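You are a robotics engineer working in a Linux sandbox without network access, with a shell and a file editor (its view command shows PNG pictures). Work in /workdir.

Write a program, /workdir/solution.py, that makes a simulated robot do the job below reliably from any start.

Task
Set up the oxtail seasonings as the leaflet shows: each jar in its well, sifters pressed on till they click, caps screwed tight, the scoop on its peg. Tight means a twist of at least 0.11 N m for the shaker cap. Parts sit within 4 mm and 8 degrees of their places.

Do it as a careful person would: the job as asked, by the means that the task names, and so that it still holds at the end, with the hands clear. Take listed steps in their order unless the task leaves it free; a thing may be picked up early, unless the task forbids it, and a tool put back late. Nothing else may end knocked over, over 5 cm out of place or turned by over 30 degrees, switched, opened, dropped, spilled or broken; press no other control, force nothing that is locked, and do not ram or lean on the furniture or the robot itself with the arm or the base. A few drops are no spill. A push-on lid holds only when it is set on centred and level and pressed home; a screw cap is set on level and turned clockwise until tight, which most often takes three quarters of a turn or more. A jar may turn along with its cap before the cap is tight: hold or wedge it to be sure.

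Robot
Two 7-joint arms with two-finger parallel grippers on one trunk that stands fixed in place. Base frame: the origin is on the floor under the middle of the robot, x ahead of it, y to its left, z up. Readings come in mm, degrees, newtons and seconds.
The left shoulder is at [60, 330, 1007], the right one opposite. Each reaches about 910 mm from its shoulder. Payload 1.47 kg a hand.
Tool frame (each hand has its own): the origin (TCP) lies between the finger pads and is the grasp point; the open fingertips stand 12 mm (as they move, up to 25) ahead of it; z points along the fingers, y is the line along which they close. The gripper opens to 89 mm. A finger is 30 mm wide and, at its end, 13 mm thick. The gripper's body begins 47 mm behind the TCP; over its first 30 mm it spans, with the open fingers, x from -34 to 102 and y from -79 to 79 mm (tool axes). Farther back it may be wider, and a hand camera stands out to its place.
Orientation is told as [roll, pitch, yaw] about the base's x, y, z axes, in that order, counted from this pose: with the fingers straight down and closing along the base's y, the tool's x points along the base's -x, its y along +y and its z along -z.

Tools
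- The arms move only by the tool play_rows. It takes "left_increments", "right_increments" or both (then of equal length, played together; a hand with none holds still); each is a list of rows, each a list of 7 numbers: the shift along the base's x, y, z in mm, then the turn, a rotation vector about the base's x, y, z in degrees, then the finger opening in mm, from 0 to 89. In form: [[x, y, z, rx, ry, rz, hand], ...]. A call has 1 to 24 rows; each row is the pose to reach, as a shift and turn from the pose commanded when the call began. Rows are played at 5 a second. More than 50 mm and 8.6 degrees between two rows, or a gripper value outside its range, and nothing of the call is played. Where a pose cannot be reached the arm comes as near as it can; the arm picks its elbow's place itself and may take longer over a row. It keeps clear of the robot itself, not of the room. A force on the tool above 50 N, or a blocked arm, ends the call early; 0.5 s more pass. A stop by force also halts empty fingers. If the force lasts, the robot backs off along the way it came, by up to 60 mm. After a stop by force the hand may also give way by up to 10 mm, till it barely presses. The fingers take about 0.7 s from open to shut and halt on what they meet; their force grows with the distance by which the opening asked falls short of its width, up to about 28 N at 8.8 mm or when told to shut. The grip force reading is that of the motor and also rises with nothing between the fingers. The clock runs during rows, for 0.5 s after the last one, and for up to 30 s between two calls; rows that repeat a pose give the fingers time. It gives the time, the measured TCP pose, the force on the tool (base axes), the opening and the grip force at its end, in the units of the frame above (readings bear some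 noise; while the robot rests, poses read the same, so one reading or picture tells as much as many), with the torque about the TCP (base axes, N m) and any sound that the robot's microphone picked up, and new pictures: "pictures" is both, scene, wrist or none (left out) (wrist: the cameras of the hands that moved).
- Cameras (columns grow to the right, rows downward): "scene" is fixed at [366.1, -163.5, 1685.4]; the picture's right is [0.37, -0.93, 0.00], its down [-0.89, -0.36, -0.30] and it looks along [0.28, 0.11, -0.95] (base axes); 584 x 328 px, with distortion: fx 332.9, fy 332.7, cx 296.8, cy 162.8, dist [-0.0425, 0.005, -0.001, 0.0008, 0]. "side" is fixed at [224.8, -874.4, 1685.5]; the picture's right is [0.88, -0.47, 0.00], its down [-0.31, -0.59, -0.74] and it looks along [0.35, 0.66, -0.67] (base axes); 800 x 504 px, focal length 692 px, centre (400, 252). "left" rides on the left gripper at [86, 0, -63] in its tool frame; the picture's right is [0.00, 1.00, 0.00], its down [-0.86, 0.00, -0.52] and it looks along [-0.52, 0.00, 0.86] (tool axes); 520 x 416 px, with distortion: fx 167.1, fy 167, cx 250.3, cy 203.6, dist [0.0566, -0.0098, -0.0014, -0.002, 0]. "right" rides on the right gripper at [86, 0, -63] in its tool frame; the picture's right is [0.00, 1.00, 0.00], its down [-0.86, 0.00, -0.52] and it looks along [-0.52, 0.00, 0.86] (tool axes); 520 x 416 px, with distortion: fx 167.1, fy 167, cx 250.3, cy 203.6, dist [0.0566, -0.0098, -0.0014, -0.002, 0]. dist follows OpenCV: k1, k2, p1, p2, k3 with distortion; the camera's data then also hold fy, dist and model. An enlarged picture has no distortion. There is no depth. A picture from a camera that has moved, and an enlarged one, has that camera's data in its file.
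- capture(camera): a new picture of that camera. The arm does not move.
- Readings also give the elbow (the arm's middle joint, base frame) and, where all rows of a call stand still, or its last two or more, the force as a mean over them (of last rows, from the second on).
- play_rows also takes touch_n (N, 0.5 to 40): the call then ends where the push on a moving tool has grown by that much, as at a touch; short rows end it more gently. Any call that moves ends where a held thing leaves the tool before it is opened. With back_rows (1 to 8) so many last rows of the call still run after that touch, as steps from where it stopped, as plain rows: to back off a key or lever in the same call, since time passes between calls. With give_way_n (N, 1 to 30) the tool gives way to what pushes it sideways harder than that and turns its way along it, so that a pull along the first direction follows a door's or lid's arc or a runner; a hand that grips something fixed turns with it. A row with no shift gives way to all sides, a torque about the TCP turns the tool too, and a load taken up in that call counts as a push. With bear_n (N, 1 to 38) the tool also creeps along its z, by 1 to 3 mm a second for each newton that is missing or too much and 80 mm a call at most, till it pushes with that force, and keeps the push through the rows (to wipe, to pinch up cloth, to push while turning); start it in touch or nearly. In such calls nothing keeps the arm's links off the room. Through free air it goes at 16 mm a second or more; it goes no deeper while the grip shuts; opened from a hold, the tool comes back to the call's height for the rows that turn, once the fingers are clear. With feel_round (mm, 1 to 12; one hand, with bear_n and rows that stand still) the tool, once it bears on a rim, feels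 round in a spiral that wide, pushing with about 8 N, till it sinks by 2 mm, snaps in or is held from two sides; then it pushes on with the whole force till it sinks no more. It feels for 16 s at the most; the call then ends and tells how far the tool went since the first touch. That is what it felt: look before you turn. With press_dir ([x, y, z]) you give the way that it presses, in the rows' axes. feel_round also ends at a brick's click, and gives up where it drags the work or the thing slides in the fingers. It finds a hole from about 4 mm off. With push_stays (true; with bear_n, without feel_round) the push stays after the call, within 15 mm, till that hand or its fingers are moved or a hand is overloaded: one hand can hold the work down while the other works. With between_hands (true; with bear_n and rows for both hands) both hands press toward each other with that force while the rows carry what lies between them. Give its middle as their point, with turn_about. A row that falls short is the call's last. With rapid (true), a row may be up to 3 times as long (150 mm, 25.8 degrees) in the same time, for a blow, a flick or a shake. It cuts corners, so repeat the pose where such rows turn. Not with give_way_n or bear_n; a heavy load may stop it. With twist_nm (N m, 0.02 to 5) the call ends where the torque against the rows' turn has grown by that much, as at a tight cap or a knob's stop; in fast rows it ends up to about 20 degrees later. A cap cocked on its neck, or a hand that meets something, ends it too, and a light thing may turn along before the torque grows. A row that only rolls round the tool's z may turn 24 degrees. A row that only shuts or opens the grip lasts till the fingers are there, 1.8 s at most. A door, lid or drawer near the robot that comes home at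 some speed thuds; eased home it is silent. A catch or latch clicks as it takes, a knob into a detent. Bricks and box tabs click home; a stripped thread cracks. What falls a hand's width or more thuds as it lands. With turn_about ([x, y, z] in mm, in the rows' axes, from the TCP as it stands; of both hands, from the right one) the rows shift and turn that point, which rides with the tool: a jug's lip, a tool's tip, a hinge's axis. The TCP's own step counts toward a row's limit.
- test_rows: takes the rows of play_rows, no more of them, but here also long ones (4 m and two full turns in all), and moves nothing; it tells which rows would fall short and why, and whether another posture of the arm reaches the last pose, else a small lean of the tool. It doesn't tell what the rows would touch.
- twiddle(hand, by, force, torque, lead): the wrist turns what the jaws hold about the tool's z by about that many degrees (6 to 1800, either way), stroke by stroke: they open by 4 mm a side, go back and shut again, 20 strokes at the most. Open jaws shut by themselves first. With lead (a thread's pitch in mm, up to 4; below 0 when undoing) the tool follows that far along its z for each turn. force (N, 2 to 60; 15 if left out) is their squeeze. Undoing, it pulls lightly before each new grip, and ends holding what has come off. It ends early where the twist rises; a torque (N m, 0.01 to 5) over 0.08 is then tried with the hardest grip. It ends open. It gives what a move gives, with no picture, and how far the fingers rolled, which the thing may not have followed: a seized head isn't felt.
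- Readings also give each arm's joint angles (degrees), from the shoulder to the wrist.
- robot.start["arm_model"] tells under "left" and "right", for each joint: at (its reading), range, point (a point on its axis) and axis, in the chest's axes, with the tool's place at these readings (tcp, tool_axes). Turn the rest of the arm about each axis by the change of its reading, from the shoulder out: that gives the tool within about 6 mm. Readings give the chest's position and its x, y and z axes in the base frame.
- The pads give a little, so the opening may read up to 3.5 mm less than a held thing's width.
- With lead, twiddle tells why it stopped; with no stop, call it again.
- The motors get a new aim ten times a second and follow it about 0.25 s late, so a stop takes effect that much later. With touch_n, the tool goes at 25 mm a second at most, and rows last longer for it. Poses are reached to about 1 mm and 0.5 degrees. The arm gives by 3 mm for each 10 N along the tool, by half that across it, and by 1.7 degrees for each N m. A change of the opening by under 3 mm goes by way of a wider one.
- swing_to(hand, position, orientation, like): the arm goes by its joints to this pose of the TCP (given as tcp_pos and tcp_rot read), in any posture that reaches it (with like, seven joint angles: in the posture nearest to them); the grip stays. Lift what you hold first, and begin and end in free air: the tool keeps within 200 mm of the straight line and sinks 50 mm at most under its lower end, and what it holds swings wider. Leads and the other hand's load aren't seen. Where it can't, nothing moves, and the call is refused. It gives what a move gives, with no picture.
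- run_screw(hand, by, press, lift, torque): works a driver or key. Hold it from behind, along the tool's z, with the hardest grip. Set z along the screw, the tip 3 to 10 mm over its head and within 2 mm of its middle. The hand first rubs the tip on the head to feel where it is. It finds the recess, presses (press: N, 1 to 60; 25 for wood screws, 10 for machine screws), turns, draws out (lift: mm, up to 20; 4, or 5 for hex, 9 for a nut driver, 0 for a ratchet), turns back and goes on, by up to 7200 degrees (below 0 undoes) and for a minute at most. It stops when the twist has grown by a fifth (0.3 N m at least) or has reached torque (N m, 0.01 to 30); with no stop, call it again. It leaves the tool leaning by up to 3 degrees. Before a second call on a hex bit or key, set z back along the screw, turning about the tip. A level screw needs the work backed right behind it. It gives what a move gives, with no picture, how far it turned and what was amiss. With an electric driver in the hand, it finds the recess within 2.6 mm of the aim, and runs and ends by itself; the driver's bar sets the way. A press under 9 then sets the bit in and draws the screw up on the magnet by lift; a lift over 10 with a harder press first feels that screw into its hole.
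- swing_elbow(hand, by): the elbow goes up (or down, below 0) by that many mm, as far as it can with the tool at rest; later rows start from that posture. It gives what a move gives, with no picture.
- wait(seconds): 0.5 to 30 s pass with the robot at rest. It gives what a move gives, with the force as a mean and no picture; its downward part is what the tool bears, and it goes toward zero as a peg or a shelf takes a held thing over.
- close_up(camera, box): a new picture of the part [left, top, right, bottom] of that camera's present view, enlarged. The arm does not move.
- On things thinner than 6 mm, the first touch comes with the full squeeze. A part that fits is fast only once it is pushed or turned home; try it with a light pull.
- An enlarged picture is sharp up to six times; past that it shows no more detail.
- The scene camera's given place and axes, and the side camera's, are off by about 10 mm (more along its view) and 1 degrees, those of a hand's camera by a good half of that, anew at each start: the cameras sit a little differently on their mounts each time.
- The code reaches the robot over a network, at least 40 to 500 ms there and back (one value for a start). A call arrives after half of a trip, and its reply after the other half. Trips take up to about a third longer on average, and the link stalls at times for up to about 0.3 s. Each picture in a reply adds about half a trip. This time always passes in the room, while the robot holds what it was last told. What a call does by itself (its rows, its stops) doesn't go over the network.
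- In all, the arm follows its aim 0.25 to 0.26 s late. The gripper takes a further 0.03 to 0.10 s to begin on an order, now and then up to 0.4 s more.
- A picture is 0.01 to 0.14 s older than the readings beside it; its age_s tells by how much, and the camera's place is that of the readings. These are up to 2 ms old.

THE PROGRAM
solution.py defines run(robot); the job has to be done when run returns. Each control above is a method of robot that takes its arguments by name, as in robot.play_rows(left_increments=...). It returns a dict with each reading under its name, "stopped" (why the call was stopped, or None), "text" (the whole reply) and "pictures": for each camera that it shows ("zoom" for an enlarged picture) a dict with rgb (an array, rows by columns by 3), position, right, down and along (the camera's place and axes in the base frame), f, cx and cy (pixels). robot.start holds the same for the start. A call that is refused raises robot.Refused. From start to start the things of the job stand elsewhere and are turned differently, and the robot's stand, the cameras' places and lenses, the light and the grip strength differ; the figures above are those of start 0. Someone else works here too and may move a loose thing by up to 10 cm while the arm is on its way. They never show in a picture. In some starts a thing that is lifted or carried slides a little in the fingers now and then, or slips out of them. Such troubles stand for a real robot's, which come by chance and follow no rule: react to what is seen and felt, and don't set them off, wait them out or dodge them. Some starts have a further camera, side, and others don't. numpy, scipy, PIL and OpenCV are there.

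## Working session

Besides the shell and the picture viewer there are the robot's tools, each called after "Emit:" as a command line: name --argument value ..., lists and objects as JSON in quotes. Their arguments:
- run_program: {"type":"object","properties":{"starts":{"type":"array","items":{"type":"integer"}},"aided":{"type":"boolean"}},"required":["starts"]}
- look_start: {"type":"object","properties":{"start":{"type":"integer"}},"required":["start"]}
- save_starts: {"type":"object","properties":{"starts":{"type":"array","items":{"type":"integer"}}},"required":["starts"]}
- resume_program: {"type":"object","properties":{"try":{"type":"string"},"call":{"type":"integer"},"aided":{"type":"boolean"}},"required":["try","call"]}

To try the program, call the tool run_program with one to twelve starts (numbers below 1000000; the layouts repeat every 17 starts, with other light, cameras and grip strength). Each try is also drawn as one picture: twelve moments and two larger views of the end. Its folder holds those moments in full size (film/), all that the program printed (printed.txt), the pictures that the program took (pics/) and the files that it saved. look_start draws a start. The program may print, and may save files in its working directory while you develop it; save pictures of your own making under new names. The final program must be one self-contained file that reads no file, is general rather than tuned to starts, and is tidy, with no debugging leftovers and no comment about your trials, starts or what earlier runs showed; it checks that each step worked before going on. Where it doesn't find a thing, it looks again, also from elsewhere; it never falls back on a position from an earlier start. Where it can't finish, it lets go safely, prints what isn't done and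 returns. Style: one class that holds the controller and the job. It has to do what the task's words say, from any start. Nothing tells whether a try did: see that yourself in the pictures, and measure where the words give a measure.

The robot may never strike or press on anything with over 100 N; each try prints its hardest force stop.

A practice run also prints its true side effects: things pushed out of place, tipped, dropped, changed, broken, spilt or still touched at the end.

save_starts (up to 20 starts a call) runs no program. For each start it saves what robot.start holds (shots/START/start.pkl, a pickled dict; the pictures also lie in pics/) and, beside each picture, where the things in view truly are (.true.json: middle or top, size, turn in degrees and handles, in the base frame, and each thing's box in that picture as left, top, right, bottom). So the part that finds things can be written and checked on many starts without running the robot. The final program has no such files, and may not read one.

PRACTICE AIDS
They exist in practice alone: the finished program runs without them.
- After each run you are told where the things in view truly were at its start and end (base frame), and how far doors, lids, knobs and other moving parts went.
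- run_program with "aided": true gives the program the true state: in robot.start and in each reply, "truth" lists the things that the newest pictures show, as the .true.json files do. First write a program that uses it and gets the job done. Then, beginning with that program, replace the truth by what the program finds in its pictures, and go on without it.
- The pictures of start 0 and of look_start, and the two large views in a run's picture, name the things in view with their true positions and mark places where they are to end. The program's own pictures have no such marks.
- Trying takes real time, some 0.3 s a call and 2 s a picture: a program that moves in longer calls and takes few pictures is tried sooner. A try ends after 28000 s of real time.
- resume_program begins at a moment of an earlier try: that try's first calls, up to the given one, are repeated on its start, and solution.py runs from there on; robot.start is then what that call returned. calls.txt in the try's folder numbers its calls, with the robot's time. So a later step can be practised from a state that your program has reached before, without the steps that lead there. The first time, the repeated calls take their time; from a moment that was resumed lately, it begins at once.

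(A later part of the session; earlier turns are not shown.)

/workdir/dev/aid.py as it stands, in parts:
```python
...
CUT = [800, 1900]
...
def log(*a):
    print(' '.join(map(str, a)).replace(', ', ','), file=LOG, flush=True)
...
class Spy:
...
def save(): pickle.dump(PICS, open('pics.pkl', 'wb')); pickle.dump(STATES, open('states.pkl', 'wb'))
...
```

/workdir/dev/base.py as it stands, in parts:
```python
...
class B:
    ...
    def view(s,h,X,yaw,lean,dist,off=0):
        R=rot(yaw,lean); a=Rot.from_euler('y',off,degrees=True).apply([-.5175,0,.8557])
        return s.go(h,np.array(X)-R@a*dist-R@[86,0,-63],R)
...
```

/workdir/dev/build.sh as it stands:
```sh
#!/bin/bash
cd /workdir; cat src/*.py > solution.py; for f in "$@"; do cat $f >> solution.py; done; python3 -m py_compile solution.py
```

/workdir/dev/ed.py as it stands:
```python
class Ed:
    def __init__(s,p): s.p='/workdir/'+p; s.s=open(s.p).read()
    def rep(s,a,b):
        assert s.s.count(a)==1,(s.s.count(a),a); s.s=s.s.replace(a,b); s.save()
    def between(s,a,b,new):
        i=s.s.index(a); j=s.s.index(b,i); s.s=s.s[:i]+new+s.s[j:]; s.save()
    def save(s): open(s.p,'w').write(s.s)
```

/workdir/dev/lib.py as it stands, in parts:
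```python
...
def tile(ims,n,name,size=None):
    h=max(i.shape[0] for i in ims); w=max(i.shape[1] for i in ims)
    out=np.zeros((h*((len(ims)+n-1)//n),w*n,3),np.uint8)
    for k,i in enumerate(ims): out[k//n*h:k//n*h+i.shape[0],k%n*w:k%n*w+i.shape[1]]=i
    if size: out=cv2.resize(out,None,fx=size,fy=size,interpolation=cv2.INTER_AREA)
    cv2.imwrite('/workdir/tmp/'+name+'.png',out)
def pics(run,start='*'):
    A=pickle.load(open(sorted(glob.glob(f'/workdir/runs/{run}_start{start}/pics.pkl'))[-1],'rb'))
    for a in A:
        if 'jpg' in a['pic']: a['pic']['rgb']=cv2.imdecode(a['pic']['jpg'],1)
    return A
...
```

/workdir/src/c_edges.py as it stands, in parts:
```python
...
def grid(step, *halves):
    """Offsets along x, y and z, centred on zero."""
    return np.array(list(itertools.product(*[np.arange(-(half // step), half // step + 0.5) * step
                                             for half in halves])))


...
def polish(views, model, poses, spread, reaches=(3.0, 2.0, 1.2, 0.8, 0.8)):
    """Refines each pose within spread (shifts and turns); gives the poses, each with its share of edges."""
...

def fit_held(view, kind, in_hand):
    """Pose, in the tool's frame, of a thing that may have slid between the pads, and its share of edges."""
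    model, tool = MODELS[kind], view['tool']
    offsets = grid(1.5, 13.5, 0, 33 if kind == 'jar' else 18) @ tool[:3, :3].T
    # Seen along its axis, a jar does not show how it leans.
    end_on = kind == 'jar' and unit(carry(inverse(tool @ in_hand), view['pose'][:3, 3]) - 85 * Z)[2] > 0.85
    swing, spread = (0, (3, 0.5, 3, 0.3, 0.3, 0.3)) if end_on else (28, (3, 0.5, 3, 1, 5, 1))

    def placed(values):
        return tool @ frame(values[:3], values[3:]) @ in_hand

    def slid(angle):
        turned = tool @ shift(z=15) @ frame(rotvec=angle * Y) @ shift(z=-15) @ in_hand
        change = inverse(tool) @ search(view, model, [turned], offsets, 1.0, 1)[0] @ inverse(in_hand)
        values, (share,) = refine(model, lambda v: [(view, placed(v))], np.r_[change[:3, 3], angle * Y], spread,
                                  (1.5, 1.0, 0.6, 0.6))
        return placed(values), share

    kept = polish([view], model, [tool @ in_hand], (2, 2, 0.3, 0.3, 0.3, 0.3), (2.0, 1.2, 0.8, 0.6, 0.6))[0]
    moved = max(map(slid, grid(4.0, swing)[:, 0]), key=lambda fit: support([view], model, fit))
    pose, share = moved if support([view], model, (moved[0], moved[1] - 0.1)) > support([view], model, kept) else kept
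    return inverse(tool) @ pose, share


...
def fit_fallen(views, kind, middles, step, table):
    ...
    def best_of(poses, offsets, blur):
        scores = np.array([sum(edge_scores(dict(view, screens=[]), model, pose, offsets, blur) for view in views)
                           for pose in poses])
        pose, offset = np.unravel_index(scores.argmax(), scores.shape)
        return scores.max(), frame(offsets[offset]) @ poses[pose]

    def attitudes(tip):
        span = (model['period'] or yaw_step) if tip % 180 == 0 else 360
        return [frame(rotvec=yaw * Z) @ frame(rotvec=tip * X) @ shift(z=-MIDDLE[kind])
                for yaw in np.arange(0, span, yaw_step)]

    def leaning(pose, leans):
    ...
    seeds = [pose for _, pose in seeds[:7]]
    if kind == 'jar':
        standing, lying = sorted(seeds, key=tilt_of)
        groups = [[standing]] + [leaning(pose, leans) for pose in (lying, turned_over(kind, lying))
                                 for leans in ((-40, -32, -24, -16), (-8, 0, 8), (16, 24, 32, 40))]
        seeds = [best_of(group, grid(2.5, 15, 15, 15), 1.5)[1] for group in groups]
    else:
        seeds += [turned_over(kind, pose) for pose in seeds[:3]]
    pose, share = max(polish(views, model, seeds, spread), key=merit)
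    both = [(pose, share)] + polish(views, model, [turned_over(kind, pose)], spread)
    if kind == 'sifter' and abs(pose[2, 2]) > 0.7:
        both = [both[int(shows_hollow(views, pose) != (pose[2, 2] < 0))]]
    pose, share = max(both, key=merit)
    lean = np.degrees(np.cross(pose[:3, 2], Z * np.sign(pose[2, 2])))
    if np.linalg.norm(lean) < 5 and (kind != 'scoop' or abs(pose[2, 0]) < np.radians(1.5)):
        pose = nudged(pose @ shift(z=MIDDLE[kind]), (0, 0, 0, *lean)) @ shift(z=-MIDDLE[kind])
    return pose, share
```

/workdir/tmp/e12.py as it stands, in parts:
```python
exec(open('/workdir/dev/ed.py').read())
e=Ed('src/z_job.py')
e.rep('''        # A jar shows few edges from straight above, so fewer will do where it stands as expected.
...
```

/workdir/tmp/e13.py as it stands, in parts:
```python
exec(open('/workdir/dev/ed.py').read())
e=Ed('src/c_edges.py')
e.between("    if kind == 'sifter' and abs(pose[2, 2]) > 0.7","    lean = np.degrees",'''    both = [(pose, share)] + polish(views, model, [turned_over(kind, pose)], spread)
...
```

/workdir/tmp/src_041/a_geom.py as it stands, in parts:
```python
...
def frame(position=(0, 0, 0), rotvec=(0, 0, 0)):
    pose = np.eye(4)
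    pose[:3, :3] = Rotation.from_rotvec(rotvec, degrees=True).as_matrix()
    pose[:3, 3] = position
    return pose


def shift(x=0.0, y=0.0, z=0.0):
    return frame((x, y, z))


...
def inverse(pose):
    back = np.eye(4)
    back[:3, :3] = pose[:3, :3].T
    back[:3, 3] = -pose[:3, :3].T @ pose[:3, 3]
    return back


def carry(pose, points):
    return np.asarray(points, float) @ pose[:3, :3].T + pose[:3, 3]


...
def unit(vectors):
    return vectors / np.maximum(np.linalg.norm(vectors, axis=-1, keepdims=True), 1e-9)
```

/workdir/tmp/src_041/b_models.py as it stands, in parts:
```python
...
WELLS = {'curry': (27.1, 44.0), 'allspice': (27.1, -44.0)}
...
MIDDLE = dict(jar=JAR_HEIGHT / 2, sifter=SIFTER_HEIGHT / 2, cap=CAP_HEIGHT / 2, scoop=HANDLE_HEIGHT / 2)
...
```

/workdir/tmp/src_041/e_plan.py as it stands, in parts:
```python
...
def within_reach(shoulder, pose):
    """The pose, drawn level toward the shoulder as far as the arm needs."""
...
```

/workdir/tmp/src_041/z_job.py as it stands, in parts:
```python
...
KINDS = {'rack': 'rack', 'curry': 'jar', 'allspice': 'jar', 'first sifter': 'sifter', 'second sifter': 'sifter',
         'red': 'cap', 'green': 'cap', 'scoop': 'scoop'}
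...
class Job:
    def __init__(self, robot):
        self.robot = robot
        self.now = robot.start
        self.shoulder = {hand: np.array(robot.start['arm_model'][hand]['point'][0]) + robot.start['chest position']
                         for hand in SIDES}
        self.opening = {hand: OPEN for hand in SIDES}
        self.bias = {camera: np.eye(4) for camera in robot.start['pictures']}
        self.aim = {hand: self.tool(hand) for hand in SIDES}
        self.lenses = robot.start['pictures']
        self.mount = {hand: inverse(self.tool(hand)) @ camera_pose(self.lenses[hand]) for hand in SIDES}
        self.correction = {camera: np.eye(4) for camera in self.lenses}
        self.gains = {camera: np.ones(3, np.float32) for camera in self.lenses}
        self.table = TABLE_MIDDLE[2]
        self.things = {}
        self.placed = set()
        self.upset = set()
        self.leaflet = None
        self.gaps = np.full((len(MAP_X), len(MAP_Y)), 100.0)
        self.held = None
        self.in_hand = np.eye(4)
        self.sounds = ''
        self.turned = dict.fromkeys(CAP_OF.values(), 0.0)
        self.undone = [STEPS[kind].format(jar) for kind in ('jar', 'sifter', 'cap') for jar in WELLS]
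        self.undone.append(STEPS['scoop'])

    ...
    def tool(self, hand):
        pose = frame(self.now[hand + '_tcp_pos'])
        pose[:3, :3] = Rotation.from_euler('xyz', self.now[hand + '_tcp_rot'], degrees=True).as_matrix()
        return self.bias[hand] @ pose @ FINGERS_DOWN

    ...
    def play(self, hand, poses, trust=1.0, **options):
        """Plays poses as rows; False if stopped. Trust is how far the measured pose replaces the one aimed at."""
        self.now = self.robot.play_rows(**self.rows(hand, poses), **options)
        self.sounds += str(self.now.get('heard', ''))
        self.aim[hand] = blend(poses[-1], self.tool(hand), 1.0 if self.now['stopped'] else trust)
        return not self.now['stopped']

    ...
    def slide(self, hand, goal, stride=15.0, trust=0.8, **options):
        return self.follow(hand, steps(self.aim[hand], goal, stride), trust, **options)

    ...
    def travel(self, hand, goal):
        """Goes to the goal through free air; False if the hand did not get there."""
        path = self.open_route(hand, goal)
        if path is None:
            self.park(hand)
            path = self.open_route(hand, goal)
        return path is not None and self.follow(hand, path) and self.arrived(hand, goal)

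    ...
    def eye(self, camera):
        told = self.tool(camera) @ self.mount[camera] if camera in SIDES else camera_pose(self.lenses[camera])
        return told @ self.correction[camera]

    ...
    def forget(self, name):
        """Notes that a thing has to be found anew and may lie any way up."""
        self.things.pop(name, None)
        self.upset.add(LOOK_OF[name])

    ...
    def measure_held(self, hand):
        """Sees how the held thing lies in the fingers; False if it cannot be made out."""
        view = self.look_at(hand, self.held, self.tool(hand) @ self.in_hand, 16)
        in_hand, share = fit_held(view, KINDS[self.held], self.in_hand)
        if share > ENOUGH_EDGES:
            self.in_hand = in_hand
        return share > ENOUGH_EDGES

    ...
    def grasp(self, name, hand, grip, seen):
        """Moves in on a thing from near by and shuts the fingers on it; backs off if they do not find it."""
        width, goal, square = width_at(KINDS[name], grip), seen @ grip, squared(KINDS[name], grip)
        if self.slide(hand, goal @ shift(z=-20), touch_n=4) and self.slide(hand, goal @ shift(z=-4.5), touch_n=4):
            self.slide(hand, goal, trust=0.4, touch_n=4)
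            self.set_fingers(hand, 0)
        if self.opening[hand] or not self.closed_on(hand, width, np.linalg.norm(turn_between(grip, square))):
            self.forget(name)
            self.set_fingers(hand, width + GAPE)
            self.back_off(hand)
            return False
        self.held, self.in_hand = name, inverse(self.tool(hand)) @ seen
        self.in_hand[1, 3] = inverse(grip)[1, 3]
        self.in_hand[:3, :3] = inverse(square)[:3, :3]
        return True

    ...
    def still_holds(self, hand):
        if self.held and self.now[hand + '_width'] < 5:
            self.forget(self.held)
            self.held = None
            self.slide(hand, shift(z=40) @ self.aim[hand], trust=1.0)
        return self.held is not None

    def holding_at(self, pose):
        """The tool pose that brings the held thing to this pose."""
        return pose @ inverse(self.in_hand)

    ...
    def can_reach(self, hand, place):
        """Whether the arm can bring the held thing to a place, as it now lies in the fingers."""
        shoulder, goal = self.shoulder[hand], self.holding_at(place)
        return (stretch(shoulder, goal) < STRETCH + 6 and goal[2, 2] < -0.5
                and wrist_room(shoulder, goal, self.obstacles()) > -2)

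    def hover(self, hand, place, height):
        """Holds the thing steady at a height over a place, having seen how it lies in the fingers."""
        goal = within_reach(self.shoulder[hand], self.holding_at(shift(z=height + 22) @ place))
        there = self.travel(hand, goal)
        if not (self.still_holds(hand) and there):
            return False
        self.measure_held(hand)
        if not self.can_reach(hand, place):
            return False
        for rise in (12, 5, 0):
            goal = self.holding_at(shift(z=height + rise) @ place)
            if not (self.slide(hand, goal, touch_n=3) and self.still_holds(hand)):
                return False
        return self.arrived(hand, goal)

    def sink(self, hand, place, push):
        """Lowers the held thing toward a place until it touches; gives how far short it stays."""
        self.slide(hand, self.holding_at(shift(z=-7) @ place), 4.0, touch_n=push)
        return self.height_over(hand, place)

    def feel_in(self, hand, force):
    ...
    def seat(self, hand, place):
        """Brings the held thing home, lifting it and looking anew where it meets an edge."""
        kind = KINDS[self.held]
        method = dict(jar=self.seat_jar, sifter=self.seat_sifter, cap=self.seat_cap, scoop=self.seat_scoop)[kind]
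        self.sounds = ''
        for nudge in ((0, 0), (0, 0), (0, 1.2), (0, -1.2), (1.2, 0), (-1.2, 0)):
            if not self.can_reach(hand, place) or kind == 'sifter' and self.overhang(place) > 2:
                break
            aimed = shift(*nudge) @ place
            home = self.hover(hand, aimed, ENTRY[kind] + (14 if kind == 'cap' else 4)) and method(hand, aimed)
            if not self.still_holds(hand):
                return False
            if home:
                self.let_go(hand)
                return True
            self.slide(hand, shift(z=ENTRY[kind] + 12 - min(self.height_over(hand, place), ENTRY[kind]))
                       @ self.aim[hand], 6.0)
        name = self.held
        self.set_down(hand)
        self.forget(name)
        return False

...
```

View /workdir/tmp/b.png

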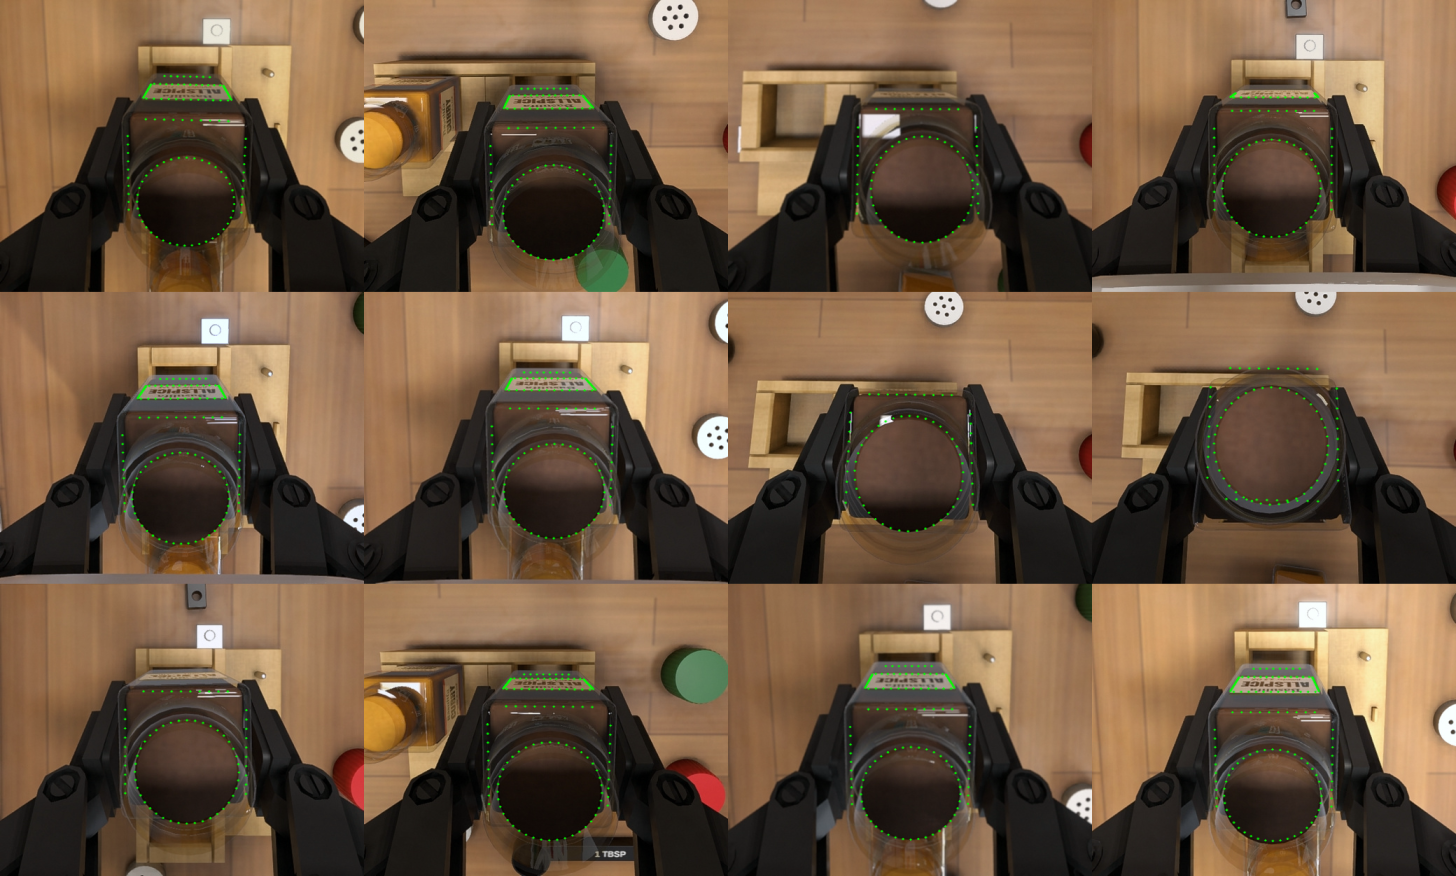

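```bash
cd /workdir; python3 - <<'E'
import sys; sys.path.insert(0,'dev')
from ed import Ed
e=Ed('src/c_edges.py')
e.rep("def fit_held(view, kind, in_hand):","def fit_held(view, kind, in_hand, pressed):")
e.rep("""    # Seen along its axis, a jar does not show how it leans.
    end_on = kind == 'jar' and unit(carry(inverse(tool @ in_hand), view['pose'][:3, 3]) - 85 * Z)[2] > 0.85
    swing, spread = (0, (3, 0.5, 3, 0.3, 0.3, 0.3)) if end_on else (28, (3, 0.5, 3, 1, 5, 1))
""","""    # Seen along its axis, a jar hardly shows how it leans; it counts as unturned until it has pressed on something.
    end_on = kind == 'jar' and unit(carry(inverse(tool @ in_hand), view['pose'][:3, 3]) - 85 * Z)[2] > 0.88
    swing, spread = (0, (3, 0.5, 3, 0.3, 0.3, 0.3)) if end_on and not pressed else (28, (3, 0.5, 3, 1, 5, 1))
""")
e=Ed('src/z_job.py')
e.rep("fit_held(view, KINDS[self.held], self.in_hand)","fit_held(view, KINDS[self.held], self.in_hand, self.pressed)")
e.rep("""        self.in_hand = np.eye(4)
""","""        self.in_hand = np.eye(4)
        self.pressed = False
""")
e.rep("""        self.held, self.in_hand = name, inverse(self.tool(hand)) @ seen
""","""        self.held, self.in_hand, self.pressed = name, inverse(self.tool(hand)) @ seen, False
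""")
e.rep("""        self.slide(hand, self.holding_at(shift(z=-7) @ place), 4.0, touch_n=push)
""","""        self.slide(hand, self.holding_at(shift(z=-7) @ place), 4.0, touch_n=push)
        self.pressed = True
""")
e.rep("""        for nudge in ((0, 0), (0, 0), (0, 1.2), (0, -1.2), (1.2, 0), (-1.2, 0)):
""","""        for nudge in [(0, 0)] * 3 if kind == 'jar' else [(0, 0), (0, 0), (0, 1.2), (0, -1.2), (1.2, 0), (-1.2, 0)]:
""")
E
grep -B3 -A25 "p31 held" runs/035_start142/log.txt | cut -c1-230; for s in 138; do grep -A12 "p26 held" runs/035_start$s/log.txt | cut -c1-230; done
```

```text
>hover left [721,-34,747] 32.5 @117
  . 256s #119 l n20  at[590.1,-20.2,850.1] a[174,-20,0] e[0.8,0.1,-0.1,0.1] F[-0.4,0.0,-1.9] T[0.0,0.0,0.01] w45.8 j[45,29,-10] 
  . 259s #120 l n8  at[720.9,-33.4,869.2] a[180,-20,0] e[0.0,0.4,-1.0,0.2] F[0.5,0.1,-1.4] T[-0.01,0.01,-0.01] w45.8 j[36,52,-8] 
  p31 held True 0.72 [-8.0,0.8,15.6] 8 prior  now 
  . 263s #122 l n4 {'touch_n': 3} at[711.5,-33.8,877.9] a[-180,-28,-1] e[0.0,0.2,0.8,0.3] F[-0.3,0.1,-1.6] T[0.01,-0.02,0.02] w45.8 j[42,46,-14] 
  . 265s #123 l n3 {'touch_n': 3} at[712.1,-33.8,870.2] a[180,-28,-1] e[0.6,0.2,0.1,0.2] F[0.2,0.0,-1.8] T[0.02,-0.01,-0.01] w45.8 j[41,46,-13] 
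  . 266s #124 l n3 {'touch_n': 3} at[711.3,-34.3,865.3] a[180,-28,-1] e[-0.2,-0.3,0.2,0.2] F[0.1,0.0,-2.0] T[0.0,0.02,0.0] w45.8 j[43,47,-16] 
>seat_jar left [721,-34,747] @124
  ! 269s #125 l n12 {'touch_n': 6} at[712.6,-33.9,842.5] a[180,-28,-1] e[1.1,0.1,16.9,0.2] F[1.7,0.4,0.0] T[-0.03,-0.02,-0.02] w45.8 j[43,49,-16] the force on the tool changed by as much
>feel_in left 8 @125
  ! 286s #126 l n3 {'bear_n': 8,'feel_round': 5,'press_dir': [0,0,-1]} at[717.1,-32.6,839.4] a[-180,-28,0] e[4.5,1.3,-3.1,0.6] F[0.9,0.3,6.0] T[-0.16,0.2,-0.09] w45.8 j[42,50,-15]   first touch=[5.1,1.2,-2.8]
  ! 288s #127 l n3  at[716.7,-32.5,839.5] a[-180,-28,0] e[-0.4,0.1,-3.9,0.2] F[1.9,-4.7,0.9] T[-0.23,-0.05,-0.14] w45.8 j[42,50,-15] 
  . 290s #128 l n3  at[716.7,-32.6,839.6] a[-180,-28,0] e[0.0,-0.1,0.1,0.1] F[-0.1,-0.2,0.0] T[0.01,-0.02,0.0] w57.7 j[42,50,-15] 
  ! 293s #129 l n6  at[689.2,-26.5,889.6] a[-180,-28,0] e[0.8,5.9,-2.8,0.7] F[-0.2,0.1,0.4] T[-0.01,0.03,0.0] w57.7 j[45,40,-16] 
>confirm left allspice [721,-34,747] @129
  p32 examine left allspice 0.78 moved [-0.4,0.4,0.0]  
>put first sifter curry @130
>take first sifter left [180.0,-10.0,-0.0] [0.8,0.0,27.6] @130
  . 299s #132 l n10  at[553.2,121.5,881.3] a[180,-10,-1] e[1.6,0.3,0.1,0.6] F[0.0,0.0,0.1] T[0.0,0.0,-0.03] w53.4 j[37,13,-13] 
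  p33 examine left first sifter 0.97 moved [0.4,0.0,0.0]  
  . 304s #134 l n7 {'touch_n': 4} at[550.3,120.5,814.6] a[180,-10,0] e[-1.2,-0.7,0.4,0.2] F[0.0,-0.2,-0.1] T[-0.01,-0.02,-0.03] w53.4 j[36,20,-12] 
  p34 examine left first sifter 1.00 moved [-0.3,0.2,0.0]  
>grasp first sifter left [1,0,28] [560,121,739] @135
  . 308s #136 l n4 {'touch_n': 4} at[555.9,121.8,786.4] a[-180,-10,0] e[-0.1,0.4,-0.2,0.4] F[0.1,-0.2,-0.1] T[0.0,0.0,0.02] w53.4 j[34,24,-11] 
  . 310s #137 l n4 {'touch_n': 4} at[557.9,121.8,771.2] a[-180,-10,0] e[-0.8,0.4,-0.1,0.5] F[0.0,-0.2,-0.1] T[0.02,0.02,0.0] w53.4 j[34,26,-11] 
  . 311s #138 l n3 {'touch_n': 4} at[559.9,121.2,767.0] a[-180,-10,0] e[0.4,-0.2,0.1,0.4] F[0.3,0.0,0.1] T[0.0,-0.04,-0.02] w53.4 j[34,27,-10] 
  . 313s #139 l n3  at[559.8,121.3,767.0] a[-180,-10,0] e[0.1,0.0,0.1,0.2] F[-0.1,-0.2,0.0] T[-0.02,0.0,0.0] w37.9 j[34,27,-10] 
  . 315s #140 l n5  at[559.8,121.0,791.7] a[-180,-10,0] e[0.1,-0.3,-0.2,0.2] F[0.0,0.0,-0.1] T[-0.01,-0.01,-0.03] w37.9 j[34,24,-11] 
>seat left [719,53,842] @140
  p26 held True 0.85 [-0.3,-0.8,18.2] 1 prior  now 
  . 166s #91 l n3 {'touch_n': 3} at[718.5,15.6,877.2] a[-180,-10,1] e[0.9,-0.3,-0.2,0.4] F[0.1,0.2,-1.7] T[-0.02,0.01,0.02] w45.9 j[31,53,-9] 
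  . 167s #92 l n3 {'touch_n': 3} at[717.3,16.4,870.5] a[-180,-11,1] e[-0.3,0.5,0.1,0.3] F[0.2,0.0,-1.9] T[0.0,-0.01,0.02] w45.9 j[32,52,-9] 
  . 168s #93 l n3 {'touch_n': 3} at[718.1,15.8,865.6] a[-180,-11,1] e[0.5,-0.1,0.2,0.3] F[0.4,-0.4,-1.9] T[-0.01,0.02,-0.01] w45.9 j[32,53,-9] 
>seat_jar left [721,16,747] @93
  ! 171s #94 l n12 {'touch_n': 6} at[718.2,16.0,838.3] a[180,-10,0] e[0.6,0.1,12.4,0.7] F[1.0,1.1,-1.3] T[0.11,-0.02,-0.03] w45.9 j[32,55,-9] the force on the tool changed by as much
>feel_in left 8 @94
  ! 188s #95 l n3 {'bear_n': 8,'feel_round': 5,'press_dir': [0,0,-1]} at[717.2,17.3,838.2] a[-179,-12,1] e[-1.0,1.3,-0.1,1.7] F[0.4,0.5,6.0] T[0.05,0.11,0.03] w45.9 j[32,53,-9]   first touch=[-1.0,1.1,-0.1]
  . 189s #96 l n3  at[716.9,18.1,838.1] a[-179,-12,1] e[-0.3,0.8,-3.5,0.1] F[2.3,-2.2,2.2] T[-0.07,-0.09,-0.04] w45.9 j[32,53,-8] 
  . 191s #97 l n3  at[716.9,18.1,838.2] a[-179,-12,1] e[0.0,0.0,0.1,0.1] F[-0.1,0.2,-0.2] T[0.0,0.0,0.02] w58.1 j[32,53,-8] 
  . 193s #98 l n6  at[704.3,21.9,892.5] a[-179,-11,1] e[-0.3,3.0,-4.3,0.7] F[0.0,0.1,0.1] T[0.05,0.0,-0.04] w58.1 j[32,46,-9] 
>confirm left allspice [721,16,747] @98
  p27 examine left allspice 0.84 moved [-0.9,0.0,0.0]  
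```

```bash
cd /workdir; python3 - <<'E'
import sys; sys.path.insert(0,'dev')
from ed import Ed
e=Ed('src/z_job.py')
e.rep("""        self.slide(hand, self.holding_at(shift(z=-7) @ place), 4.0, touch_n=push)
        self.pressed = True
""","""        self.slide(hand, self.holding_at(shift(z=-7) @ place), 4.0, touch_n=push)
""")
e.rep("""        self.sounds += str(self.now.get('heard', ''))
""","""        self.sounds += str(self.now.get('heard', ''))
        self.pressed |= bool(self.now['stopped'])
""")
e.rep("""        if not (self.still_holds(hand) and there):
            return False
        self.measure_held(hand)
        if not self.can_reach(hand, place):
            return False
""","""        if not self.still_holds(hand):
            return False
        self.measure_held(hand)
        if not (there and self.can_reach(hand, place)):
            return False
""")
E
cat dev/ev_inspect.py; python3 - <<'E'
exec(open('/workdir/dev/lib.py').read())
ims=[]
for s,ids in (('5',(82,83,84,95,96,97)),('1',(43,44,45,56,57,58))):
    A=pics('040',s)
    for i in ids: ims.append(A[i]['pic']['rgb'][:,:,::-1].copy())
tile(ims,3,'a',0.7)
E
```

```text
"""ev_inspect.py RUN START KIND : replays the logged inspections offline"""
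exec(open('/workdir/dev/lib.py').read()); load_job()
import re,time
from multiprocessing import Pool
fit_fallen=_fallen
def one(c):
    global fit_fallen
    run,st,call,p,old=c
    j,a=state(run,st,'inspect',call); A=pics(run,st); V=[review(A[i]) for i in (p-2,p-1,p)]; it=iter(V); got=[]
    j.look=lambda *x: next(it); j.travel=lambda *x: True; j.call_up=lambda *x: None
    def spy(*x): got.append(_fallen(*x)); return got[0]
    fit_fallen=spy; t=time.time(); out=j.inspect(*a); pose,share=got[0]; k=KINDS[a[0]]
    return f"{st} p{p} {a[0]} old {old} -> {share:.2f} {carry(pose,MIDDLE[k]*Z).round(1)} tilt {tilt_of(pose):.0f} axis {heading(pose[:3,2]):.0f} slope {np.degrees(pose[2,:2]).round(1)} hue {[int(has_hue(v,a[0].split()[-1],pose)) for v in V]} {'OK' if out is not None else 'no'} {time.time()-t:.0f}s"
C=[]
for spec in sys.argv[2:]:
    run,st,n=spec.split(':'); L=open(glob.glob(f'/workdir/runs/{run}_start{st}/log.txt')[0]).read()
    C+=[(run,st,int(m[1]),int(m[2]),m[4]) for m in re.finditer(r'>inspect .* @(\d+)\n(?:  [.!].*\n)*  p(\d+) fallen (\w+) (.*?) *\n',L) if m[3]==sys.argv[1]][:int(n)]
for r in Pool(2).imap(one,C): print(r,flush=True)
```

View /workdir/tmp/a.png

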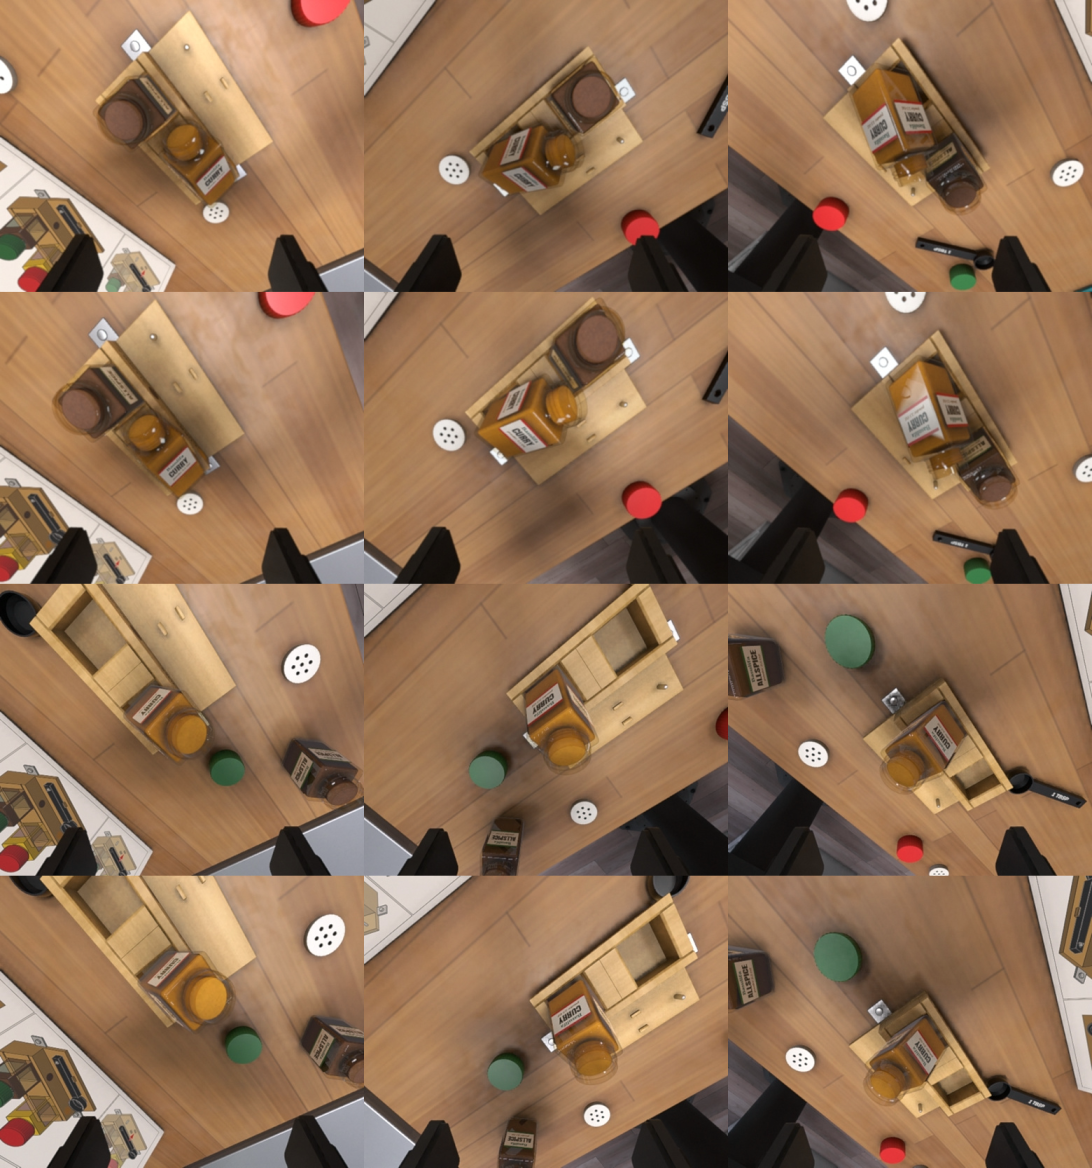

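```bash
cd /workdir; python3 - <<'E'
import sys; sys.path.insert(0,'dev')
from ed import Ed
e=Ed('src/c_edges.py')
e.rep("""    def attitudes(tip):
        span = (model['period'] or yaw_step) if tip % 180 == 0 else 360
        return [frame(rotvec=yaw * Z) @ frame(rotvec=tip * X) @ shift(z=-MIDDLE[kind])
                for yaw in np.arange(0, span, yaw_step)]
""","""    def attitudes(tip, roll=0, stride=yaw_step):
        span = (model['period'] or stride) if tip % 180 == 0 else 360
        return [frame(rotvec=yaw * Z) @ frame(rotvec=tip * X) @ frame(-MIDDLE[kind] * Z, roll * Z)
                for yaw in np.arange(0, span, stride)]
""")
e.rep("""    pose, share = max(polish(views, model, seeds, spread), key=merit)
    both = """,'''    pose, share = max(polish(views, model, seeds, spread), key=merit)
    if kind == 'jar' and 0.38 < share < 0.7:
        # It may be propped on something at any angle.
        near = carry(pose, MIDDLE[kind] * Z) + grid(6.0, 24, 24, 24)
        seeds = sorted((best_of(attitudes(tip, roll, 12), near, 3.0) for tip in range(15, 80, 15)
                        for roll in (0, 22, 45, 68)), key=lambda seed: -seed[0])
        seeds = [best_of([seed @ frame(MIDDLE[kind] * Z, turn) @ shift(z=-MIDDLE[kind]) for turn in grid(7, 7, 7, 7)],
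                         grid(2.0, 6, 6, 6), 1.5)[1] for _, seed in seeds[:4]]
        pose, share = max([(pose, share)] + polish(views, model, seeds, spread), key=merit)
    both = ''')
E
time python3 dev/ev_inspect.py jar 040:1:8 040:5:8
```

```text
1 p45 curry old 0.50 [708.3,112.9,805.8] tilt 130 off[4.1,-1.1,-12.1] yaw-5 tilt130/27 -> 0.82 [705.  113.5 817.7] tilt 27 axis 156 slope [11.8 23.4] hue [1, 1, 1] OK 31s
1 p48 curry old 0.35 [574.2,-569.8,754.7] tilt 100 off[-129.9,-683.7,-63.3] yaw-24 tilt100/27 -> 0.35 [ 573.4 -571.4  754.9] tilt 103 axis -22 slope [  0.7 -55.9] hue [1, 1, 1] no 8s
1 p55 curry old 0.40 [690.3,122.4,810.0] tilt 180 off[-13.7,8.4,-7.8] yaw-12 tilt180/27 -> 0.84 [705.  113.7 817.6] tilt 27 axis 156 slope [11.9 23.3] hue [1, 1, 1] OK 30s
1 p58 curry old 0.50 [709.3,115.5,822.2] tilt 52 off[5.4,1.5,4.0] yaw-5 tilt52/27 -> 0.75 [704.7 113.4 817.5] tilt 27 axis 156 slope [12.1 23.1] hue [1, 1, 1] OK 33s
1 p62 curry old 0.52 [690.3,122.8,808.9] tilt 180 off[-13.7,8.8,-8.9] yaw-3 tilt180/27 -> 0.81 [705.1 113.6 817.9] tilt 27 axis 155 slope [12.1 23.3] hue [1, 1, 1] OK 33s
1 p65 curry old 0.53 [693.9,118.8,820.7] tilt 0 off[-10.1,4.8,2.5] yaw-6 tilt0/27 -> 0.77 [705.5 113.7 817.1] tilt 27 axis 156 slope [11.7 23.7] hue [1, 1, 1] OK 28s
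1 p69 curry old 0.32 [609.7,286.4,773.7] tilt 0 off[3.7,11.4,-16.5] yaw-43 tilt0/0 -> 0.37 [609.7 288.1 785.3] tilt 180 axis 54 slope [ 0. -0.] hue [0, 0, 0] no 7s
1 p73 curry old 0.43 [655.7,-484.9,757.4] tilt 89 off[-48.3,-598.7,-60.6] yaw-10 tilt89/27 -> 0.44 [ 655.8 -484.8  757.3] tilt 90 axis -95 slope [  3.4 -57.2] hue [1, 1, 1] no 24s
5 p48 allspice old 0.79 [606.3,3.6,762.0] tilt 90 off[0.4,0.5,-1.0] yaw1 tilt90/90 -> 0.78 [606.3   3.6 762. ] tilt 90 axis 134 slope [-0.2 57.3] hue [1, 1, 1] OK 6s
5 p62 allspice old 0.79 [652.7,-23.8,761.9] tilt 90 off[-0.2,0.0,-1.1] yaw0 tilt90/90 -> 0.79 [652.7 -23.8 761.9] tilt 90 axis 133 slope [-0.  57.3] hue [1, 1, 1] OK 6s
5 p84 curry old 0.43 [700.6,108.3,787.6] tilt 180 off[-6.4,-27.7,-20.2] yaw30 tilt180/60 -> 0.78 [708.  136.6 806.9] tilt 61 axis -105 slope [25.1 43.2] hue [1, 1, 1] OK 29s
5 p87 curry old 0.42 [707.6,167.7,774.5] tilt 106 off[0.8,31.7,-33.5] yaw-0 tilt106/60 -> 0.79 [707.7 136.4 807.2] tilt 61 axis -105 slope [24.8 43.3] hue [1, 1, 1] OK 28s
5 p94 curry old 0.46 [705.8,122.6,796.6] tilt 78 off[-1.1,-13.6,-11.4] yaw13 tilt78/60 -> 0.79 [707.7 136.6 807. ] tilt 61 axis -105 slope [24.9 43.3] hue [1, 1, 1] OK 30s
5 p97 curry old 0.47 [701.7,136.6,802.5] tilt 57 off[-5.3,0.7,-5.6] yaw-1 tilt57/60 -> 0.75 [707.7 136.4 807.3] tilt 60 axis -105 slope [24.9 43.1] hue [1, 1, 1] OK 30s
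5 p101 curry old 0.42 [713.9,60.8,803.6] tilt 65 off[-7.0,-2.2,3.5] yaw6 tilt65/5 -> 0.74 [721.1  63.8 799.6] tilt 0 axis -90 slope [-0.  0.] hue [0, 0, 0] no 30s
5 p104 curry old 0.65 [721.6,60.8,799.0] tilt 0 off[0.6,-2.2,-1.2] yaw-2 tilt0/5 -> 0.65 [721.8  63.7 798.2] tilt 0 axis -75 slope [-0.  0.] hue [0, 0, 0] no 28s
real	3m14.945s
user	6m17.750s
sys	0m1.858s
```

```bash
cd /workdir; cat > dev/drop4.py <<'E'


import random
class Cock(Aid):
    """Practice only: lets each jar fall near its well once, lets the real program recover, and ends after the jars."""
    chosen = None
    def hover(self, hand, place, height):
        if self.chosen is None:
            random.seed(int(abs(self.things['rack'][1, 3]) * 1000) + SEED)
            self.chosen = list(WELLS) * 2
        if self.held in self.chosen and height > 30:
            self.chosen.remove(self.held)
            a, r = random.uniform(0, 6.28), random.uniform(6, 32)
            goal = within_reach(self.shoulder[hand], self.holding_at(shift(r * np.cos(a), r * np.sin(a), height + 22) @ place))
            if not (self.travel(hand, goal) and self.still_holds(hand)): return False
            log('DROP', self.held, 'from', np.round(carry(inverse(place), (self.tool(hand) @ self.in_hand)[:3, 3])).tolist())
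            self.opening[hand] = 70.0
            self.slide(hand, self.aim[hand] @ shift(z=-75), 25.0, trust=1.0)
            self.forget(self.held); self.held = None
            return False
        return super().hover(hand, place, height)
    def put(self, name, jar=None):
        return KINDS[name] == 'jar' and super().put(name, jar)
    def clear_the_way(self):
        return list(WELLS)[::random.choice((1, -1))]
SEED = 0
def run(robot):
    try: Cock(Spy(robot)).run()
    except RuntimeError as e: print(e)
    finally: save()
CUT[:] = 480, 1500
E
dev/build.sh dev/aid.py dev/drop4.py
```

```text
(no output)
```

Emit:
run_program --starts '[1,5,9,11,13,16]' --aided true

```text
start 1: the program ran to its end; ended at 515 s after 230 calls; force stops 0; side effects: none; picture: runs/043_start1/film.png
truly, at the start (base frame, mm): square curry jar middle [575.0, 53.0, 790.0], turned 82.0 degrees; square allspice jar middle [606.0, 275.0, 790.0], turned 136.0 degrees; measuring scoop middle [802.0, -16.0, 749.0], turned -65.0 degrees; sifter middle [565.0, 166.0, 744.0], turned -21.0 degrees; shaker cap middle [612.0, -79.0, 751.0], turned -174.0 degrees; sifter middle [553.0, -155.0, 744.0], turned -39.0 degrees; shaker cap middle [699.0, 227.0, 751.0], turned -120.0 degrees; large curried oxtail piece middle [586.0, -424.0, 761.0], turned 131.0 degrees; large curried oxtail piece middle [654.0, -425.0, 761.0], turned -70.0 degrees
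truly, at the end (base frame, mm): square curry jar middle [722.0, 105.0, 798.0], turned 1.0 degrees; square allspice jar middle [722.0, 15.0, 798.0], turned 0.0 degrees; measuring scoop middle [802.0, -16.0, 749.0], turned -65.0 degrees; sifter middle [565.0, 166.0, 744.0], turned -21.0 degrees; shaker cap middle [612.0, -79.0, 751.0], turned -174.0 degrees; sifter middle [553.0, -155.0, 744.0], turned -39.0 degrees; shaker cap middle [699.0, 227.0, 751.0], turned -120.0 degrees; small curried oxtail piece middle [583.0, -498.0, 761.0], turned -70.0 degrees; large curried oxtail piece middle [586.0, -424.0, 761.0], turned 131.0 degrees; large curried oxtail piece middle [587.0, -575.0, 761.0], turned 64.0 degrees; butcher tray middle [620.0, -500.0, 747.0], turned -90.0 degrees; large curried oxtail piece middle [654.0, -500.0, 761.0], turned -3.0 degrees
Not done: the sifter clicked on the curry jar; the sifter clicked on the allspice jar; the cap tight on the curry jar; the cap tight on the allspice jar; the scoop on its peg

start 5: the program ran to its end; ended at 564 s after 273 calls; force stops 0; side effects: none; picture: runs/043_start5/film.png
truly, at the start (base frame, mm): square curry jar middle [578.0, 267.0, 790.0], turned 60.0 degrees; square allspice jar middle [826.0, 186.0, 790.0], turned 25.0 degrees; measuring scoop middle [710.0, -76.0, 749.0], turned 93.0 degrees; sifter middle [752.0, 237.0, 744.0], turned 104.0 degrees; shaker cap middle [560.0, 141.0, 751.0], turned -161.0 degrees; sifter middle [831.0, -59.0, 744.0], turned -4.0 degrees; shaker cap middle [607.0, -147.0, 751.0], turned 150.0 degrees; large curried oxtail piece middle [586.0, -374.0, 761.0], turned 131.0 degrees; large curried oxtail piece middle [654.0, -375.0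, 761.0], turned -70.0 degrees; small curried oxtail piece middle [583.0, -448.0, 761.0], turned -70.0 degrees
truly, at the end (base frame, mm): square curry jar middle [722.0, 154.0, 798.0], turned 90.0 degrees; square allspice jar middle [721.0, 67.0, 798.0], turned 180.0 degrees; measuring scoop middle [710.0, -76.0, 749.0], turned 93.0 degrees; sifter middle [752.0, 237.0, 744.0], turned 104.0 degrees; shaker cap middle [560.0, 141.0, 751.0], turned -161.0 degrees; sifter middle [831.0, -59.0, 744.0], turned -4.0 degrees; shaker cap middle [607.0, -147.0, 751.0], turned 150.0 degrees; large curried oxtail piece middle [587.0, -525.0, 761.0], turned 64.0 degrees; small curried oxtail piece middle [583.0, -448.0, 761.0], turned -70.0 degrees; large curried oxtail piece middle [586.0, -374.0, 761.0], turned 131.0 degrees; butcher tray middle [620.0, -450.0, 747.0], turned -90.0 degrees; small curried oxtail piece middle [654.0, -526.0, 761.0], turned -3.0 degrees; large curried oxtail piece middle [654.0, -450.0, 761.0], turned -3.0 degrees
Not done: the sifter clicked on the curry jar; the sifter clicked on the allspice jar; the cap tight on the curry jar; the cap tight on the allspice jar; the scoop on its peg

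start 9: the program ran to its end; ended at 520 s after 231 calls; force stops 0; side effects: none; picture: runs/043_start9/film.png
truly, at the start (base frame, mm): square curry jar middle [731.0, 109.0, 790.0], turned 32.0 degrees; square allspice jar middle [598.0, 113.0, 790.0], turned 1.0 degrees; measuring scoop middle [730.0, 235.0, 749.0], turned -158.0 degrees; sifter middle [721.0, -299.0, 744.0], turned -33.0 degrees; shaker cap middle [590.0, -122.0, 751.0], turned 31.0 degrees; sifter middle [570.0, -285.0, 744.0], turned -152.0 degrees; shaker cap middle [731.0, -220.0, 751.0], turned -86.0 degrees
truly, at the end (base frame, mm): square curry jar middle [721.0, 4.0, 798.0], turned 90.0 degrees; square allspice jar middle [721.0, -84.0, 798.0], turned -90.0 degrees; measuring scoop middle [730.0, 235.0, 749.0], turned -158.0 degrees; sifter middle [721.0, -299.0, 744.0], turned -33.0 degrees; shaker cap middle [590.0, -122.0, 751.0], turned 31.0 degrees; sifter middle [570.0, -285.0, 744.0], turned -152.0 degrees; shaker cap middle [731.0, -220.0, 751.0], turned -86.0 degrees; large curried oxtail piece middle [587.0, -524.0, 761.0], turned 131.0 degrees; small curried oxtail piece middle [583.0, -598.0, 761.0], turned -70.0 degrees; pepper sauce pot middle [595.0, 590.0, 756.0], turned -90.0 degrees; large curried oxtail piece middle [587.0, -675.0, 761.0], turned 64.0 degrees; butcher tray middle [620.0, -600.0, 747.0], turned -90.0 degrees; large curried oxtail piece middle [654.0, -525.0, 761.0], turned -70.0 degrees
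Not done: the sifter clicked on the curry jar; the sifter clicked on the allspice jar; the cap tight on the curry jar; the cap tight on the allspice jar; the scoop on its peg

start 11: the program ran to its end; ended at 662 s after 318 calls; force stops 0; side effects: none; picture: runs/043_start11/film.png
truly, at the start (base frame, mm): square curry jar middle [726.0, 312.0, 790.0], turned 46.0 degrees; square allspice jar middle [555.0, 43.0, 790.0], turned -177.0 degrees; measuring scoop middle [596.0, -67.0, 749.0], turned -22.0 degrees; sifter middle [818.0, -169.0, 744.0], turned 58.0 degrees; shaker cap middle [744.0, -114.0, 751.0], turned -66.0 degrees; sifter middle [654.0, -227.0, 744.0], turned 57.0 degrees; shaker cap middle [631.0, 220.0, 751.0], turned -77.0 degrees; large curried oxtail piece middle [586.0, -575.0, 761.0], turned 64.0 degrees; small curried oxtail piece middle [582.0, -499.0, 761.0], turned -70.0 degrees; large curried oxtail piece middle [586.0, -425.0, 761.0], turned 131.0 degrees; butcher tray middle [620.0, -500.0, 747.0], turned -90.0 degrees; small curried oxtail piece middle [654.0, -576.0, 761.0], turned -3.0 degrees; large curried oxtail piece middle [654.0, -500.0, 761.0], turned -3.0 degrees; large curried oxtail piece middle [654.0, -425.0, 761.0], turned -70.0 degrees
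truly, at the end (base frame, mm): square curry jar middle [722.0, 103.0, 798.0], turned 0.0 degrees; square allspice jar middle [720.0, 15.0, 798.0], turned -90.0 degrees; measuring scoop middle [596.0, -67.0, 749.0], turned -22.0 degrees; sifter middle [818.0, -169.0, 744.0], turned 58.0 degrees; shaker cap middle [744.0, -114.0, 751.0], turned -66.0 degrees; sifter middle [654.0, -227.0, 744.0], turned 57.0 degrees; shaker cap middle [631.0, 220.0, 751.0], turned -77.0 degrees; small curried oxtail piece middle [582.0, -499.0, 761.0], turned -70.0 degrees; large curried oxtail piece middle [586.0, -425.0, 761.0], turned 131.0 degrees; large curried oxtail piece middle [586.0, -575.0, 761.0], turned 64.0 degrees; butcher tray middle [620.0, -500.0, 747.0], turned -90.0 degrees; pepper sauce pot middle [595.0, 690.0, 756.0], turned -90.0 degrees
Not done: the sifter clicked on the curry jar; the sifter clicked on the allspice jar; the cap tight on the curry jar; the cap tight on the allspice jar; the scoop on its peg

start 13: the program ran to its end; ended at 654 s after 293 calls; force stops 0; side effects: none; picture: runs/043_start13/film.png
truly, at the start (base frame, mm): square curry jar middle [561.0, 114.0, 790.0], turned -103.0 degrees; square allspice jar middle [735.0, 298.0, 790.0], turned 27.0 degrees; measuring scoop middle [758.0, 170.0, 749.0], turned 109.0 degrees; sifter middle [604.0, -116.0, 744.0], turned -23.0 degrees; shaker cap middle [621.0, -234.0, 751.0], turned -84.0 degrees; sifter middle [762.0, -133.0, 744.0], turned 137.0 degrees; shaker cap middle [687.0, -188.0, 751.0], turned -86.0 degrees; large curried oxtail piece middle [586.0, -424.0, 761.0], turned 131.0 degrees; leaflet middle [942.0, 119.0, 873.0], turned -85.0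 degrees; large curried oxtail piece middle [654.0, -425.0, 761.0], turned -70.0 degrees
truly, at the end (base frame, mm): square curry jar middle [722.0, 105.0, 798.0], turned -90.0 degrees; square allspice jar middle [722.0, 17.0, 798.0], turned 90.0 degrees; measuring scoop middle [758.0, 170.0, 749.0], turned 109.0 degrees; sifter middle [604.0, -116.0, 744.0], turned -23.0 degrees; shaker cap middle [621.0, -234.0, 751.0], turned -84.0 degrees; sifter middle [762.0, -133.0, 744.0], turned 137.0 degrees; shaker cap middle [687.0, -188.0, 751.0], turned -86.0 degrees; small curried oxtail piece middle [583.0, -498.0, 761.0], turned -70.0 degrees; large curried oxtail piece middle [587.0, -575.0, 761.0], turned 64.0 degrees; large curried oxtail piece middle [586.0, -424.0, 761.0], turned 131.0 degrees; butcher tray middle [620.0, -500.0, 747.0], turned -90.0 degrees; large curried oxtail piece middle [654.0, -500.0, 761.0], turned -3.0 degrees; pepper sauce pot middle [595.0, 690.0, 756.0], turned -90.0 degrees
Not done: the sifter clicked on the curry jar; the sifter clicked on the allspice jar; the cap tight on the curry jar; the cap tight on the allspice jar; the scoop on its peg

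start 16: the program ran to its end; ended at 511 s after 234 calls; force stops 0; side effects: none; picture: runs/043_start16/film.png
truly, at the start (base frame, mm): square curry jar middle [707.0, 247.0, 790.0], turned 66.0 degrees; square allspice jar middle [779.0, 141.0, 790.0], turned -66.0 degrees; measuring scoop middle [600.0, 112.0, 749.0], turned -130.0 degrees; sifter middle [790.0, -194.0, 744.0], turned -144.0 degrees; shaker cap middle [683.0, -270.0, 751.0], turned -173.0 degrees; sifter middle [559.0, -223.0, 744.0], turned -125.0 degrees; shaker cap middle [571.0, -135.0, 751.0], turned -114.0 degrees; large curried oxtail piece middle [587.0, -524.0, 761.0], turned 131.0 degrees; large curried oxtail piece middle [654.0, -525.0, 761.0], turned -70.0 degrees; small curried oxtail piece middle [583.0, -598.0, 761.0], turned -70.0 degrees; large curried oxtail piece middle [654.0, -600.0, 761.0], turned -3.0 degrees; butcher tray middle [620.0, -600.0, 747.0], turned -90.0 degrees
truly, at the end (base frame, mm): square curry jar middle [720.0, 4.0, 798.0], turned 90.0 degrees; square allspice jar middle [721.0, -84.0, 798.0], turned 91.0 degrees; measuring scoop middle [600.0, 112.0, 749.0], turned -130.0 degrees; sifter middle [790.0, -194.0, 744.0], turned -144.0 degrees; shaker cap middle [683.0, -270.0, 751.0], turned -173.0 degrees; sifter middle [559.0, -223.0, 744.0], turned -125.0 degrees; shaker cap middle [571.0, -135.0, 751.0], turned -114.0 degrees; large curried oxtail piece middle [587.0, -524.0, 761.0], turned 131.0 degrees; small curried oxtail piece middle [583.0, -598.0, 761.0], turned -70.0 degrees; pepper sauce pot middle [595.0, 590.0, 756.0], turned -90.0 degrees; large curried oxtail piece middle [587.0, -675.0, 761.0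], turned 64.0 degrees; butcher tray middle [620.0, -600.0, 747.0], turned -90.0 degrees; large curried oxtail piece middle [654.0, -525.0, 761.0], turned -70.0 degrees
Not done: the sifter clicked on the curry jar; the sifter clicked on the allspice jar; the cap tight on the curry jar; the cap tight on the allspice jar; the scoop on its peg
```

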